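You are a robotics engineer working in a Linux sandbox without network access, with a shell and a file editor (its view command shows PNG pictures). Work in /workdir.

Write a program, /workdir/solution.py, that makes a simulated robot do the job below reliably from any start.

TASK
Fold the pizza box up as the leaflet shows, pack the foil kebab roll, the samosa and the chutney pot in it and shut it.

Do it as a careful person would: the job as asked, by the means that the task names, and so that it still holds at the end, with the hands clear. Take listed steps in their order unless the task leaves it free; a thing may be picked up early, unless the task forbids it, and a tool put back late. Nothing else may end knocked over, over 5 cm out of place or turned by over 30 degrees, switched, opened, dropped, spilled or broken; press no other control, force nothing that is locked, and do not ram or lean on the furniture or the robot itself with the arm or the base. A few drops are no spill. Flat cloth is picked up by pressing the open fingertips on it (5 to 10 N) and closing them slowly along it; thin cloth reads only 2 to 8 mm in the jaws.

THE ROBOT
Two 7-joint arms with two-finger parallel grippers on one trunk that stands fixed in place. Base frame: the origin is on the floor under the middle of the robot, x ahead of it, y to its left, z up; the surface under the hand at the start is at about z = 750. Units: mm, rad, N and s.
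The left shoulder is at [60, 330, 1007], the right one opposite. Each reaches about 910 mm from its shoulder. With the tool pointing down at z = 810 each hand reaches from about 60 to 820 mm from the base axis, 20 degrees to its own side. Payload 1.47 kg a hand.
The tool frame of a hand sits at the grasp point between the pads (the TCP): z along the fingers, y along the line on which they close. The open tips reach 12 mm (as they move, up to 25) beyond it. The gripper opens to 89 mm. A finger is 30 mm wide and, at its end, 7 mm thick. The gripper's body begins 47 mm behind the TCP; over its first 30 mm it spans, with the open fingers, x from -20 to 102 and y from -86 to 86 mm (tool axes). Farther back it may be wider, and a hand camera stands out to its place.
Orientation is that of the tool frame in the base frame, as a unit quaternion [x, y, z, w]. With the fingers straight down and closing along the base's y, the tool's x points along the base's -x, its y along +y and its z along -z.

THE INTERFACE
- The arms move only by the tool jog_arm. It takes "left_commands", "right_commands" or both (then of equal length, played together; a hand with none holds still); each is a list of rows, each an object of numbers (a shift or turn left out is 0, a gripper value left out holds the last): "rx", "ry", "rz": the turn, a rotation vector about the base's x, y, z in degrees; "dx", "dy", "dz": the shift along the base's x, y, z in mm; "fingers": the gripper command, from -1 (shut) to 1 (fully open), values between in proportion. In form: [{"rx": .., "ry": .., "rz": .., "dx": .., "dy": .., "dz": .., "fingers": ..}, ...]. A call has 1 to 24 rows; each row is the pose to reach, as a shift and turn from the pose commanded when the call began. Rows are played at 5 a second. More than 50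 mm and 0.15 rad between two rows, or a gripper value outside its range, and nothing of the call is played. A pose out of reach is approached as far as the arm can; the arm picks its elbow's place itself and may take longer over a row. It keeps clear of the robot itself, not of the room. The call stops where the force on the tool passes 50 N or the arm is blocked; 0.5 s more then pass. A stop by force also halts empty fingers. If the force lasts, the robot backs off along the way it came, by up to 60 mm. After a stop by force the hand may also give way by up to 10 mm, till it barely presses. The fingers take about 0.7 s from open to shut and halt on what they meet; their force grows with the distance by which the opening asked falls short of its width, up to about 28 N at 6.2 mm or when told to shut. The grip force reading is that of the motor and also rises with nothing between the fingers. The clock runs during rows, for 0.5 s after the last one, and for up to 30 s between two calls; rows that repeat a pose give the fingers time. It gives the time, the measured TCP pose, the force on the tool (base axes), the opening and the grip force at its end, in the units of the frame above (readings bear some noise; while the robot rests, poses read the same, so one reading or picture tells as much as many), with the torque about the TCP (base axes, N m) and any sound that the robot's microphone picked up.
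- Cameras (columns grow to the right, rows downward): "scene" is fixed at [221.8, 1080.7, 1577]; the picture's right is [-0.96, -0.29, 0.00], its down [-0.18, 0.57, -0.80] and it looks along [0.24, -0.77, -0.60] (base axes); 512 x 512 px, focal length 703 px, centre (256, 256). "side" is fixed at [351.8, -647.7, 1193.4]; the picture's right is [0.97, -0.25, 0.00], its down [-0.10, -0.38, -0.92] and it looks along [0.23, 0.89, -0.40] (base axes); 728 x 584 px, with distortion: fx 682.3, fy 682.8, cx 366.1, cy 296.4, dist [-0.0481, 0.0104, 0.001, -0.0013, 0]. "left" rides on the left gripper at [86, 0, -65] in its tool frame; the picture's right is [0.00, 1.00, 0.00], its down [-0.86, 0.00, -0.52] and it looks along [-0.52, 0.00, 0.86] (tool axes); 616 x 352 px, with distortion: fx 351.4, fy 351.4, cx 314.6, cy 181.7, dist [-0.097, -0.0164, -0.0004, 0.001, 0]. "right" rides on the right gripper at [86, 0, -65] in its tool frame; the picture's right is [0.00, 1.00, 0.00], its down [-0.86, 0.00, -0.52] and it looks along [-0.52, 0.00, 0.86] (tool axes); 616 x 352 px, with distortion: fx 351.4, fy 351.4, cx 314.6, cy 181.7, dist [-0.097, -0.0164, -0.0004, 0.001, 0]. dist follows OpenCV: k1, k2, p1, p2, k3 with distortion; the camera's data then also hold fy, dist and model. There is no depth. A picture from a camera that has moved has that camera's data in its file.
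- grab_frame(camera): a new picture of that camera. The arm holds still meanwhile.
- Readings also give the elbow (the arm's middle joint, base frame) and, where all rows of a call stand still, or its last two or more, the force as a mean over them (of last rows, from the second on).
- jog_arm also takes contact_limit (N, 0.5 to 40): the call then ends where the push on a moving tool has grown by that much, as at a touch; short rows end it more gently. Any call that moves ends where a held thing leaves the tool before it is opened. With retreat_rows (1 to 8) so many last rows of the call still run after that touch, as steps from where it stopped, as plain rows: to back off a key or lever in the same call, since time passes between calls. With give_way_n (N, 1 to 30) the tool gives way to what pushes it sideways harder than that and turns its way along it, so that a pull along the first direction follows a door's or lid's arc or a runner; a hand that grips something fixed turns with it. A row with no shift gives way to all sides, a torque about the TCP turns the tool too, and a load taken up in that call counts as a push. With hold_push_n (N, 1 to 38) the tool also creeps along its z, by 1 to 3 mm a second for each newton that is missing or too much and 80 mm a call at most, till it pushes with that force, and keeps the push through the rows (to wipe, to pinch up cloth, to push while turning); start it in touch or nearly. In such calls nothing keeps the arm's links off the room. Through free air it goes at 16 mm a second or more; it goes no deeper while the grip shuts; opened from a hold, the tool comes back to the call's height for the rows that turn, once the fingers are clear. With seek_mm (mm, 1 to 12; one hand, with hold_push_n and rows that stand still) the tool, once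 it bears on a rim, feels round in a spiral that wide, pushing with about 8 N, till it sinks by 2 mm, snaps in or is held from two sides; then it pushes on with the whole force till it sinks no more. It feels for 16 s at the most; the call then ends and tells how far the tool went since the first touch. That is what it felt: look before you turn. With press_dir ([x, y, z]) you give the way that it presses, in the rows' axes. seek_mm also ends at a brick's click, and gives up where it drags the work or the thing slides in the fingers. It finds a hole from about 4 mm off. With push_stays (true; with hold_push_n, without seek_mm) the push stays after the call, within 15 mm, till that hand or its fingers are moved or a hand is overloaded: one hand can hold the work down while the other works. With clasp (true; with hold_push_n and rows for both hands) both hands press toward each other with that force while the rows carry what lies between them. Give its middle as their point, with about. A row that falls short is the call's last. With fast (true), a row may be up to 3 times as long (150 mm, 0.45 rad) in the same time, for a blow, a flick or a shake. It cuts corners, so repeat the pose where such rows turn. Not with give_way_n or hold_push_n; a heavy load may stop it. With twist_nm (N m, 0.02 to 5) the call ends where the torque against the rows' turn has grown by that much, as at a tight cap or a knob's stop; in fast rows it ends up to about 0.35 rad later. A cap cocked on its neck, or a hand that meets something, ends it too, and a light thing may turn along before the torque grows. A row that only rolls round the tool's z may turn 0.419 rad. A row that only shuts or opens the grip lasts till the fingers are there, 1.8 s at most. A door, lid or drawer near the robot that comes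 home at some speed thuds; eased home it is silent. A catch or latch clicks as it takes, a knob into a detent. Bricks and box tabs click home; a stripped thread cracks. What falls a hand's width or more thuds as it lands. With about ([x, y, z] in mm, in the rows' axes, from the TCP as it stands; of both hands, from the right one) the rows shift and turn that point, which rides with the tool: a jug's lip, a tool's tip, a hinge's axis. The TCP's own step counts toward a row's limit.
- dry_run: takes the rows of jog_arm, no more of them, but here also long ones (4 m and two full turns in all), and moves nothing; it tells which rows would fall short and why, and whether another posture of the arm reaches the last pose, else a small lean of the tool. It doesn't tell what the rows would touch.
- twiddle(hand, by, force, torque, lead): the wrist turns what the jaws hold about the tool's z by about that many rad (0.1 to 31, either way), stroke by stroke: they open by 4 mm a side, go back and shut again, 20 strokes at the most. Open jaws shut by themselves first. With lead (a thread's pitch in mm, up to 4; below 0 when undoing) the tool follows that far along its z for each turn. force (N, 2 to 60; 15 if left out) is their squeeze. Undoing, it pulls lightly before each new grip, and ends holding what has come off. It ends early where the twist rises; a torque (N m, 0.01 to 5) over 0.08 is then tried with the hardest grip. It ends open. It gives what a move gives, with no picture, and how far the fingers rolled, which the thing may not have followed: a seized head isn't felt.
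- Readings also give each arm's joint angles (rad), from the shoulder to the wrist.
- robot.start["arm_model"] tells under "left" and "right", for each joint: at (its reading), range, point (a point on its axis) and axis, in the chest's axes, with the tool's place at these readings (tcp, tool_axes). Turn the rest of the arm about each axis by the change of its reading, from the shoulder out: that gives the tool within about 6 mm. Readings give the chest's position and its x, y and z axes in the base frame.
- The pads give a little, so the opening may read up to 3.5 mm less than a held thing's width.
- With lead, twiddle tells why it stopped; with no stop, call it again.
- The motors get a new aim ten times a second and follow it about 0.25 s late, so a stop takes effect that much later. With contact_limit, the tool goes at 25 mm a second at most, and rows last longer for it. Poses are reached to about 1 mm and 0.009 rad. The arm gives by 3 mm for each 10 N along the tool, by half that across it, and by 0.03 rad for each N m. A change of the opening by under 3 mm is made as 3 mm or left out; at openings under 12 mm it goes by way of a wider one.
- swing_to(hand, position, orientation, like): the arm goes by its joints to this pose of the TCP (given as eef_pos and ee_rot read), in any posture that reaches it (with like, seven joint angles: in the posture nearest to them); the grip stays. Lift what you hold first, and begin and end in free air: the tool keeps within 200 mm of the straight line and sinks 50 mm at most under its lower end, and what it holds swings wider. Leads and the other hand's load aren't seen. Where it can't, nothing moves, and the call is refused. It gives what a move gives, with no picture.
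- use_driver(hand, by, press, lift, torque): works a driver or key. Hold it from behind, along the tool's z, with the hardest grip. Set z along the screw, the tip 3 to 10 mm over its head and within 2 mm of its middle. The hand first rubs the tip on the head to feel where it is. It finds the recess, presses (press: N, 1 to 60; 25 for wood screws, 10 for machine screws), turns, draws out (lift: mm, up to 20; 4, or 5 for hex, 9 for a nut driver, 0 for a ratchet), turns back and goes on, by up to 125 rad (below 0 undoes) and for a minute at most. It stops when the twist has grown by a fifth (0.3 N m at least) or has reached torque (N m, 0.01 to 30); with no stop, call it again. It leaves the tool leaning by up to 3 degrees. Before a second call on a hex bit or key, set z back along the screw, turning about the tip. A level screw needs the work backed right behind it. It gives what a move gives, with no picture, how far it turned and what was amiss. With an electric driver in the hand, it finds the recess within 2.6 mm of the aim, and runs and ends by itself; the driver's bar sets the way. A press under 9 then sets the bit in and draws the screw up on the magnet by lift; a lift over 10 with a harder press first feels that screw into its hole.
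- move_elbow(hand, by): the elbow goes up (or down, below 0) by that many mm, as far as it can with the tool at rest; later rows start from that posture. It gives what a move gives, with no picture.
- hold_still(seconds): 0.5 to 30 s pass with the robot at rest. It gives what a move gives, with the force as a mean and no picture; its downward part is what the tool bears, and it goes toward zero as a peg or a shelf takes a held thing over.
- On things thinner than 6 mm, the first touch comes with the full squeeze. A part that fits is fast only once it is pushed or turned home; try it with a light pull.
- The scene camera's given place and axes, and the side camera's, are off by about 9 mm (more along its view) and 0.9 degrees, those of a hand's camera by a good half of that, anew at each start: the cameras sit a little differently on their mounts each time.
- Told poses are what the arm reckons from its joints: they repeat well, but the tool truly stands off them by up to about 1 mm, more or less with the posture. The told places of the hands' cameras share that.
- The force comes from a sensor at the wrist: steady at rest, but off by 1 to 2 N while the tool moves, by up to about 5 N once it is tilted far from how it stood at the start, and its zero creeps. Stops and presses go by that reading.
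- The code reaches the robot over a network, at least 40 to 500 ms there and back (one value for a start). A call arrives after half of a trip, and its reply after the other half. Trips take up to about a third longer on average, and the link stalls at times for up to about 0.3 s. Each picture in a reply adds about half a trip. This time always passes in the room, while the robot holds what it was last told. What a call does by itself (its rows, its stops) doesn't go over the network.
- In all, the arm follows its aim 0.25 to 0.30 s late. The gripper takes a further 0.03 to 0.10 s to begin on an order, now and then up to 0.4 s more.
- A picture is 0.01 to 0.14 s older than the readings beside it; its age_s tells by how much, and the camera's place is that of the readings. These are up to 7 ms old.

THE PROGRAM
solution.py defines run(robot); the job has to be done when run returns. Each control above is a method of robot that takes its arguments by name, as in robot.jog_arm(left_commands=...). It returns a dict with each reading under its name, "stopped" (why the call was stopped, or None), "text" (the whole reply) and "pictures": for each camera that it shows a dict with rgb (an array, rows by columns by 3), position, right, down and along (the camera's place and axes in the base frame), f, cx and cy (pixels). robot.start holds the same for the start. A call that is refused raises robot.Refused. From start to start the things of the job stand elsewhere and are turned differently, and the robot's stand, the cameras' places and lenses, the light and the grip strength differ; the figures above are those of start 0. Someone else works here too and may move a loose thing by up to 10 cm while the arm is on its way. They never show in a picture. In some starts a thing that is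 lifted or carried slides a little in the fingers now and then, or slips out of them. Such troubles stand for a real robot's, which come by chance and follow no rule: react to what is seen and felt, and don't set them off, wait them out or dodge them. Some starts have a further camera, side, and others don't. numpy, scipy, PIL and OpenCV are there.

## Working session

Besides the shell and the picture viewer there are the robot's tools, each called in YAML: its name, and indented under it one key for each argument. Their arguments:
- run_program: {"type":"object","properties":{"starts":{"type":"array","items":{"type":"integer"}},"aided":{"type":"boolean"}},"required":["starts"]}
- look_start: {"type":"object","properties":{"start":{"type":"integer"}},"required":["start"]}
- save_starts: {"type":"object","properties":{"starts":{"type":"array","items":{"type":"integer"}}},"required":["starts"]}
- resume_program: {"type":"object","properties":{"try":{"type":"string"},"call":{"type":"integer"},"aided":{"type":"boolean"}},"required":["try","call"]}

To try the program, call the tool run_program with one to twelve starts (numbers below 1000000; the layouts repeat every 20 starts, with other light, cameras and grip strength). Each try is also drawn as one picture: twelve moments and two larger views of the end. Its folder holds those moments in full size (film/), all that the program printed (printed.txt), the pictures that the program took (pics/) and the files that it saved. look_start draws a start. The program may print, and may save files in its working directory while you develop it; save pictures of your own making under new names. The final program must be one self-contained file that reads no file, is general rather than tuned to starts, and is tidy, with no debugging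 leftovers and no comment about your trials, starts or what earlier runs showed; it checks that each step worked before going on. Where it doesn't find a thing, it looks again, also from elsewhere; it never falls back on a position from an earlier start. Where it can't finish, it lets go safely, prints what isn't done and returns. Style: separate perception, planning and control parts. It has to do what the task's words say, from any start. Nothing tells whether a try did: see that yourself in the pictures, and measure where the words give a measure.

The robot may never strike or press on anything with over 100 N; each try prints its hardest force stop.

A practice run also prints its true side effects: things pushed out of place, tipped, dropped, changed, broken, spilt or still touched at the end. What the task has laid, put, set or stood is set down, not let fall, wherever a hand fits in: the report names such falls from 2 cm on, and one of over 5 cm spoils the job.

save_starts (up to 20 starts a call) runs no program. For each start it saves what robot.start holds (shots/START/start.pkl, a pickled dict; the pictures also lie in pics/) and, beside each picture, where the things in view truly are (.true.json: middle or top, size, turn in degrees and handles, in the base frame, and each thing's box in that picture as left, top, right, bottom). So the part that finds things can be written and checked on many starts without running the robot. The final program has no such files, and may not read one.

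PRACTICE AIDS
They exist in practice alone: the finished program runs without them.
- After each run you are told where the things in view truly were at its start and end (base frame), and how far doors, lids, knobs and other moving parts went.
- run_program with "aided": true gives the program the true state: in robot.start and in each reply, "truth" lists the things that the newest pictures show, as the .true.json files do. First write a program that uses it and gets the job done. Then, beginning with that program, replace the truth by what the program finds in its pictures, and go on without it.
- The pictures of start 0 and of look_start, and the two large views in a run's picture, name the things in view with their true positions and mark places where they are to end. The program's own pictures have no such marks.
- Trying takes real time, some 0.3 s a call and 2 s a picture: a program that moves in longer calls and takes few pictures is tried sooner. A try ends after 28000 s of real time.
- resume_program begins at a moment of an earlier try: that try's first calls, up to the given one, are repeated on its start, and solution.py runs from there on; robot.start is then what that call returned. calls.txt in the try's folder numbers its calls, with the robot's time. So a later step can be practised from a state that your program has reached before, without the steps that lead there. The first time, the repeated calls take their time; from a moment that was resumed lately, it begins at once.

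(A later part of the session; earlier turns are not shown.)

View /workdir/v/a.png

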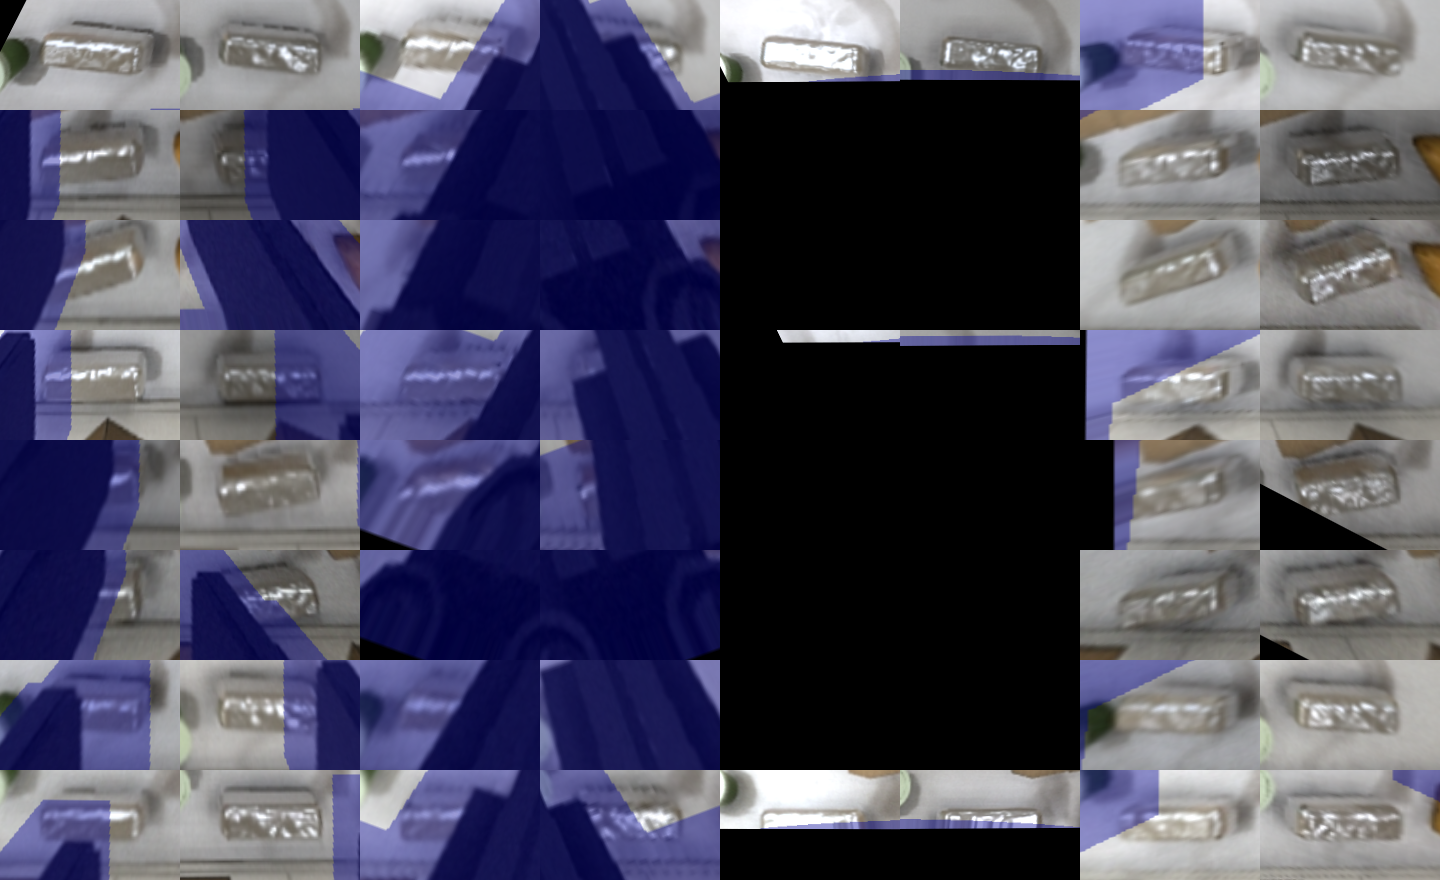

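```bash
cd /workdir && ls && wc -l src/*.py *.py
```

```text
dev_base.py
dev_flap.py
dev_load.py
exp.py
exp_028.py
exp_043.py
kin.py
mont.py
pics
plan20.py
runs
shots
solution.py
src
start0
t.py
t2.py
util.py
v
   83 src/10_geometry.py
  218 src/20_models.py
  238 src/30_perception.py
  126 src/35_table.py
  135 src/50_control.py
  143 dev_base.py
  202 dev_flap.py
   27 dev_load.py
   13 exp.py
   30 exp_028.py
   31 exp_043.py
   24 kin.py
   13 mont.py
   31 plan20.py
  427 solution.py
    8 t.py
   23 t2.py
   20 util.py
 1792 total
```

```bash
cd /workdir && cat src/10_geometry.py src/20_models.py
```

```text
"""Fold a pizza box from its flat blank, pack three foods in it and shut it.

Parts, in order: geometry, models (box, gripper, arms), perception, planning, control, the job.
Lengths are in mm, forces in N and angles in degrees, but for the arms' joints (rad).
"""
import itertools
from dataclasses import dataclass, field, replace

import cv2
import numpy as np
from scipy import ndimage
from scipy.spatial.transform import Rotation

# ======================================================================================
# Geometry
# ======================================================================================

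TABLE = 750.0
X, Y, UP = np.eye(3)
HANDS = ("left", "right")
SIDE = {"left": 1, "right": -1}
OTHER = {"left": "right", "right": "left"}


class Setback(Exception):
    """A step did not go as it should."""


def vec(*values):
    return np.array(values, float)


def norm(v):
    return float(np.linalg.norm(v))


def unit(v):
    return np.asarray(v, float) / norm(v)


def sin(degrees):
    return np.sin(np.radians(degrees))


def cos(degrees):
    return np.cos(np.radians(degrees))


def bearing(x, y):
    return float(np.degrees(np.arctan2(y, x)))


def wrap(degrees, period=360):
    return (degrees + period / 2) % period - period / 2


def turn(axis, degrees):
    return Rotation.from_rotvec(unit(axis) * degrees, degrees=True).as_matrix()


def turn_between(first, second):
    """The rotation vector (rad) that takes the first axes into the second."""
    return Rotation.from_matrix(second @ first.T).as_rotvec()


def along_outline(corners, spacing):
    """Evenly spread points on a closed, anticlockwise outline, and its outward normals there."""
    points, normals = [], []
    for a, b in zip(corners, np.roll(corners, -1, 0)):
        count = max(1, round(norm(b - a) / spacing))
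        points += [a + (b - a) * (i + 0.5) / count for i in range(count)]
        normals += [np.cross(unit(b - a), UP)] * count
    return np.array(points), np.array(normals)


def inside(corners, points):
    """Which of the points lie within a polygon (even-odd rule, first two coordinates)."""
    x, y = points[..., 0, None], points[..., 1, None]
    a, b = corners, np.roll(corners, -1, 0)
    spans = (a[:, 1] > y) != (b[:, 1] > y)
    left_of = ((b[:, 0] - a[:, 0]) * (y - a[:, 1]) > (b[:, 1] - a[:, 1]) * (x - a[:, 0]))
    return (spans & (left_of == (b[:, 1] > a[:, 1]))).sum(-1) % 2 == 1


# ======================================================================================
# Models
# ======================================================================================
# The box's own frame has its origin on the table under the middle of the base, x toward
# the right side and y toward the lid.

CARD = 3.0
SIDE_HINGE, END_HINGE, WALL = 91.5, 96.5, 53.0
EAR_HINGE, LID_HINGE, WING_HINGE, FLAP_HINGE = 93.3, 149.2, 87.0, 332.3


class Panel:
    """One panel of the blank: its flat outline and the crease on which it hangs."""

    def __init__(self, parent, crease, outward, outline):
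        self.parent = parent
        self.crease = vec(*crease, CARD / 2)
        self.outward = vec(*outward, 0)
        corners = np.array([(x, y, CARD / 2) for x, y in outline])
        anticlockwise = np.cross(corners, np.roll(corners, -1, 0))[:, 2].sum() > 0
        self.corners = corners if anticlockwise else corners[::-1]
        self.length = float(((corners - self.crease) @ self.outward).max())
        self.rim, self.rim_normals = along_outline(self.corners, 5)
        self.outline = np.vstack([np.linspace(a, b, 12, endpoint=False)
                                  for a, b in zip(self.corners, np.roll(self.corners, -1, 0))])
        low, high = corners.min(0) + 3, corners.max(0) - 2
        grid = np.array([(x, y, CARD / 2) for x in np.arange(low[0], high[0], 9)
                         for y in np.arange(low[1], high[1], 9)])
        self.face = grid[inside(corners, grid)]


def make_panels():
    def both(half):
        return half + [(-x, y) for x, y in reversed(half)]

    panels = {
        "base": Panel(None, (0, 0), (0, 1), both([(SIDE_HINGE, -END_HINGE), (SIDE_HINGE, END_HINGE)])),
        "front wall": Panel("base", (0, -END_HINGE), (0, -1), both([(93, -END_HINGE), (93, -150)])),
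        "wall top": Panel("front wall", (0, -150), (0, -1), both([(88.5, -150), (88.5, -156.5)])),
        "inner wall": Panel("wall top", (0, -156.5), (0, -1), both(
            [(88.5, -156.5), (86, -207.5), (68, -207.5), (67, -209.5), (34, -209.5), (33, -207.5)])),
        "back wall": Panel("base", (0, END_HINGE), (0, 1), both([(93, END_HINGE), (93, LID_HINGE)])),
        "lid": Panel("back wall", (0, LID_HINGE), (0, 1), both([(88, LID_HINGE), (88, FLAP_HINGE)])),
        "flap": Panel("lid", (0, FLAP_HINGE), (0, 1), both([(82, FLAP_HINGE), (70, 378)])),
    }
    side = [(SIDE_HINGE, -EAR_HINGE), (144.5, -EAR_HINGE), (144.5, EAR_HINGE), (SIDE_HINGE, EAR_HINGE)]
    ear = [(95, EAR_HINGE), (143, EAR_HINGE), (143, 132), (133, 152), (95, 152)]
    wing = [(WING_HINGE, 155), (98, 159.5), (107.5, 167), (115.2, 175.5), (122.5, 186.5), (132.4, 207),
            (132.4, 309.5), (WING_HINGE, 327)]
    for name, sx in (("left", -1), ("right", 1)):
        panels[f"{name} side"] = Panel("base", (sx * SIDE_HINGE, 0), (sx, 0), [(sx * x, y) for x, y in side])
        panels[f"{name} wing"] = Panel("lid", (sx * WING_HINGE, 260), (sx, 0), [(sx * x, y) for x, y in wing])
        for end, sy in (("front", -1), ("back", 1)):
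            panels[f"{name} {end} ear"] = Panel(
                f"{name} side", (sx * 119, sy * EAR_HINGE), (0, sy), [(sx * x, sy * y) for x, y in ear])
    return panels


PANELS = make_panels()


@dataclass
class Box:
    """Where the box lies and how far each of its creases is folded."""
    x: float = 0.0
    y: float = 0.0
    yaw: float = 0.0
    folds: dict = field(default_factory=dict)

    @property
    def origin(self):
        return vec(self.x, self.y, TABLE)

    @property
    def axes(self):
        return turn(UP, self.yaw)

    def at(self, point):
        """A point of the box's frame in the base frame."""
        return self.origin + np.asarray(point, float) @ self.axes.T

    def local(self, point):
        return (point - self.origin) @ self.axes

    def fold(self, name):
        return self.folds.get(name, 0.0)

    def folded(self, folds):
        return replace(self, folds={**self.folds, **folds})

    def frames(self):
        """For each panel, the rotation and shift that take its flat points into the base frame."""
        frames = {None: (self.axes, self.origin)}
        for name, panel in PANELS.items():
            axes, shift = frames[panel.parent]
            hinge = turn(np.cross(panel.outward, UP), self.fold(name))
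            frames[name] = axes @ hinge, shift + axes @ (panel.crease - hinge @ panel.crease)
        del frames[None]
        return frames

    def points(self, part, names=PANELS):
        """The "corners", "rim" or "face" points of the named panels, in the base frame."""
        frames = self.frames()
        return {name: getattr(PANELS[name], part) @ frames[name][0].T + frames[name][1] for name in names}

    def cloud(self, names=PANELS):
        return np.vstack([*self.points("rim", names).values(), *self.points("face", names).values()])

    def apart(self, other):
        """How far the base's corners lie from those of the box at another place."""
        corners = PANELS["base"].corners
        return float(np.linalg.norm(self.at(corners) - other.at(corners), axis=1).max())


BLADE = 15.0        # half the width of a finger
OPEN = 88.8
CAMERA_PLACE = vec(86, 0, -65)
CAMERA_AXES = np.column_stack([Y, unit([-0.856, 0, -0.517]), unit([-0.517, 0, 0.856])])
BALL = np.array([unit(v) for v in itertools.product((-1, 0, 1), repeat=3) if any(v)])


def tip_reach(gap):
    """How far the fingertips reach beyond the TCP at this opening."""
    return float(np.interp(gap, [0, 21.9, 44.7, 66.9, OPEN], [24.1, 25.1, 23.8, 19.3, 12.1]))


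def block(xs, ys, zs):
    return np.array(list(itertools.product(xs, ys, zs)), float)


def finger_blocks(gap, grow=0.0):
    """The corners, in the tool's frame, of blocks that enclose the fingers and their links."""
    tip, face = tip_reach(gap) + grow, gap / 2 - grow
    parts = [(BLADE, 7, 0, 40), (10, 14, 10, 45), (BLADE + 3, 27, 38, 75), (BLADE + 3, 42, 66, 100)]
    return [block((-wide - grow, wide + grow), (side * face, side * (face + thick + 2 * grow)), (tip - near, tip - far))
            for wide, thick, near, far in parts for side in (-1, 1)]


def pointing_down(heading, lean=0.0):
    """Tool axes with the camera toward the heading, and the hand leaning that way by lean."""
    return turn(UP, heading) @ turn(Y, lean) @ np.diag([1.0, -1, -1])


def tcp_for(point, axes, gap=0.0, edge=0.0):
    """The TCP that puts the fingertips at the point; edge picks a place across the blade."""
    return point - axes @ vec(edge, 0, tip_reach(gap))


class Arm:
    """Kinematics of one arm, from the model that the robot gives."""

    SWIVELS = (0.6, 0.9, 0.3, 1.2, 0.0, -0.4)    # third joint: the elbow stands outward by choice
    WEIGHTS = vec(1, 1, 1, 200, 200, 200)

    def __init__(self, hand, start):
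        model, chest = start["arm_model"][hand], vec(*start["chest position"])
        self.side = SIDE[hand]
        self.home = vec(*model["at"])
        self.limits = np.array(model["range"])
        self.pivots = np.array(model["point"]) + chest
        self.axes = np.array([unit(axis) for axis in model["axis"]])
        self.tcp = model["tcp"] + chest
        self.tool = Rotation.from_matrix(np.transpose(model["tool_axes"])).as_matrix()
        self.shoulder = self.pivots[0]

    def forward(self, joints):
        """The TCP, the tool's axes, and each joint's place and axis."""
        turns = Rotation.from_rotvec(self.axes * (joints - self.home)[:, None]).as_matrix()
        rotation, shift, places, axes = np.eye(3), np.zeros(3), [], []
        for step, pivot, axis in zip(turns, self.pivots, self.axes):
            places.append(rotation @ pivot + shift)
            axes.append(rotation @ axis)
            shift, rotation = shift + rotation @ (pivot - step @ pivot), rotation @ step
        return rotation @ self.tcp + shift, rotation @ self.tool, np.array(places), np.array(axes)

    def solve(self, position, tool, swivel):
        """Joints for a tool pose with the third joint at swivel, or None."""
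        away = position - self.shoulder
        azimuth = np.arctan2(away[1], away[0])
        joints = vec(-self.side * azimuth - swivel, 0.3, swivel, 1.6, 0, 1.3, 0)
        spin = turn_between(self.forward(joints)[1], tool)
        joints[6] = spin @ self.forward(joints)[3][6]
        for _ in range(40):
            tcp, now, places, axes = self.forward(joints)
            error = self.WEIGHTS * np.r_[position - tcp, turn_between(now, tool)]
            if norm(error) < 0.5:
                joints[6] = wrap(joints[6], 2 * np.pi)
                return joints
            jacobian = self.WEIGHTS[:, None] * np.vstack([np.cross(axes, tcp - places).T, axes.T])
            jacobian[:, 2] = 0
            change = jacobian.T @ np.linalg.solve(jacobian @ jacobian.T + 100 * np.eye(6), error)
            joints += change * min(1, 0.3 / np.abs(change).max())
        return None

    def posture(self, position, tool):
        """Joints for a tool pose that keep clear of the joints' ends, or None."""
        best, most = None, 0.03
        for swivel in self.SWIVELS:
            joints = self.solve(position, tool, swivel)
            if joints is None:
                break
            room = np.minimum(joints - self.limits[:, 0], self.limits[:, 1] - joints).min()
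            if room > 0.35:
                return joints
            if room > most:
                best, most = joints, room
        return best

    def spheres(self, joints):
        """Rows of centre and radius of spheres that enclose the arm and its hand."""
        tcp, tool, places, _ = self.forward(joints)
        knots = [*places[[0, 2, 3, 4, 6]], tcp - 85 * tool[:, 2]]
        arm = np.vstack([np.linspace(a, b, 2 + int(norm(b - a) / 30)) for a, b in zip(knots, knots[1:])])
        hand = np.array([(0, 0, 12, 22), (0, 0, -10, 30), (0, 0, -35, 42), (0, 0, -55, 55),
                         (55, 0, -85, 30), (92, 0, -76, 34), (-45, 0, -100, 35)])
        return np.vstack([np.c_[arm, np.full(len(arm), 64)], np.c_[tcp + hand[:, :3] @ tool.T, hand[:, 3]]])
```

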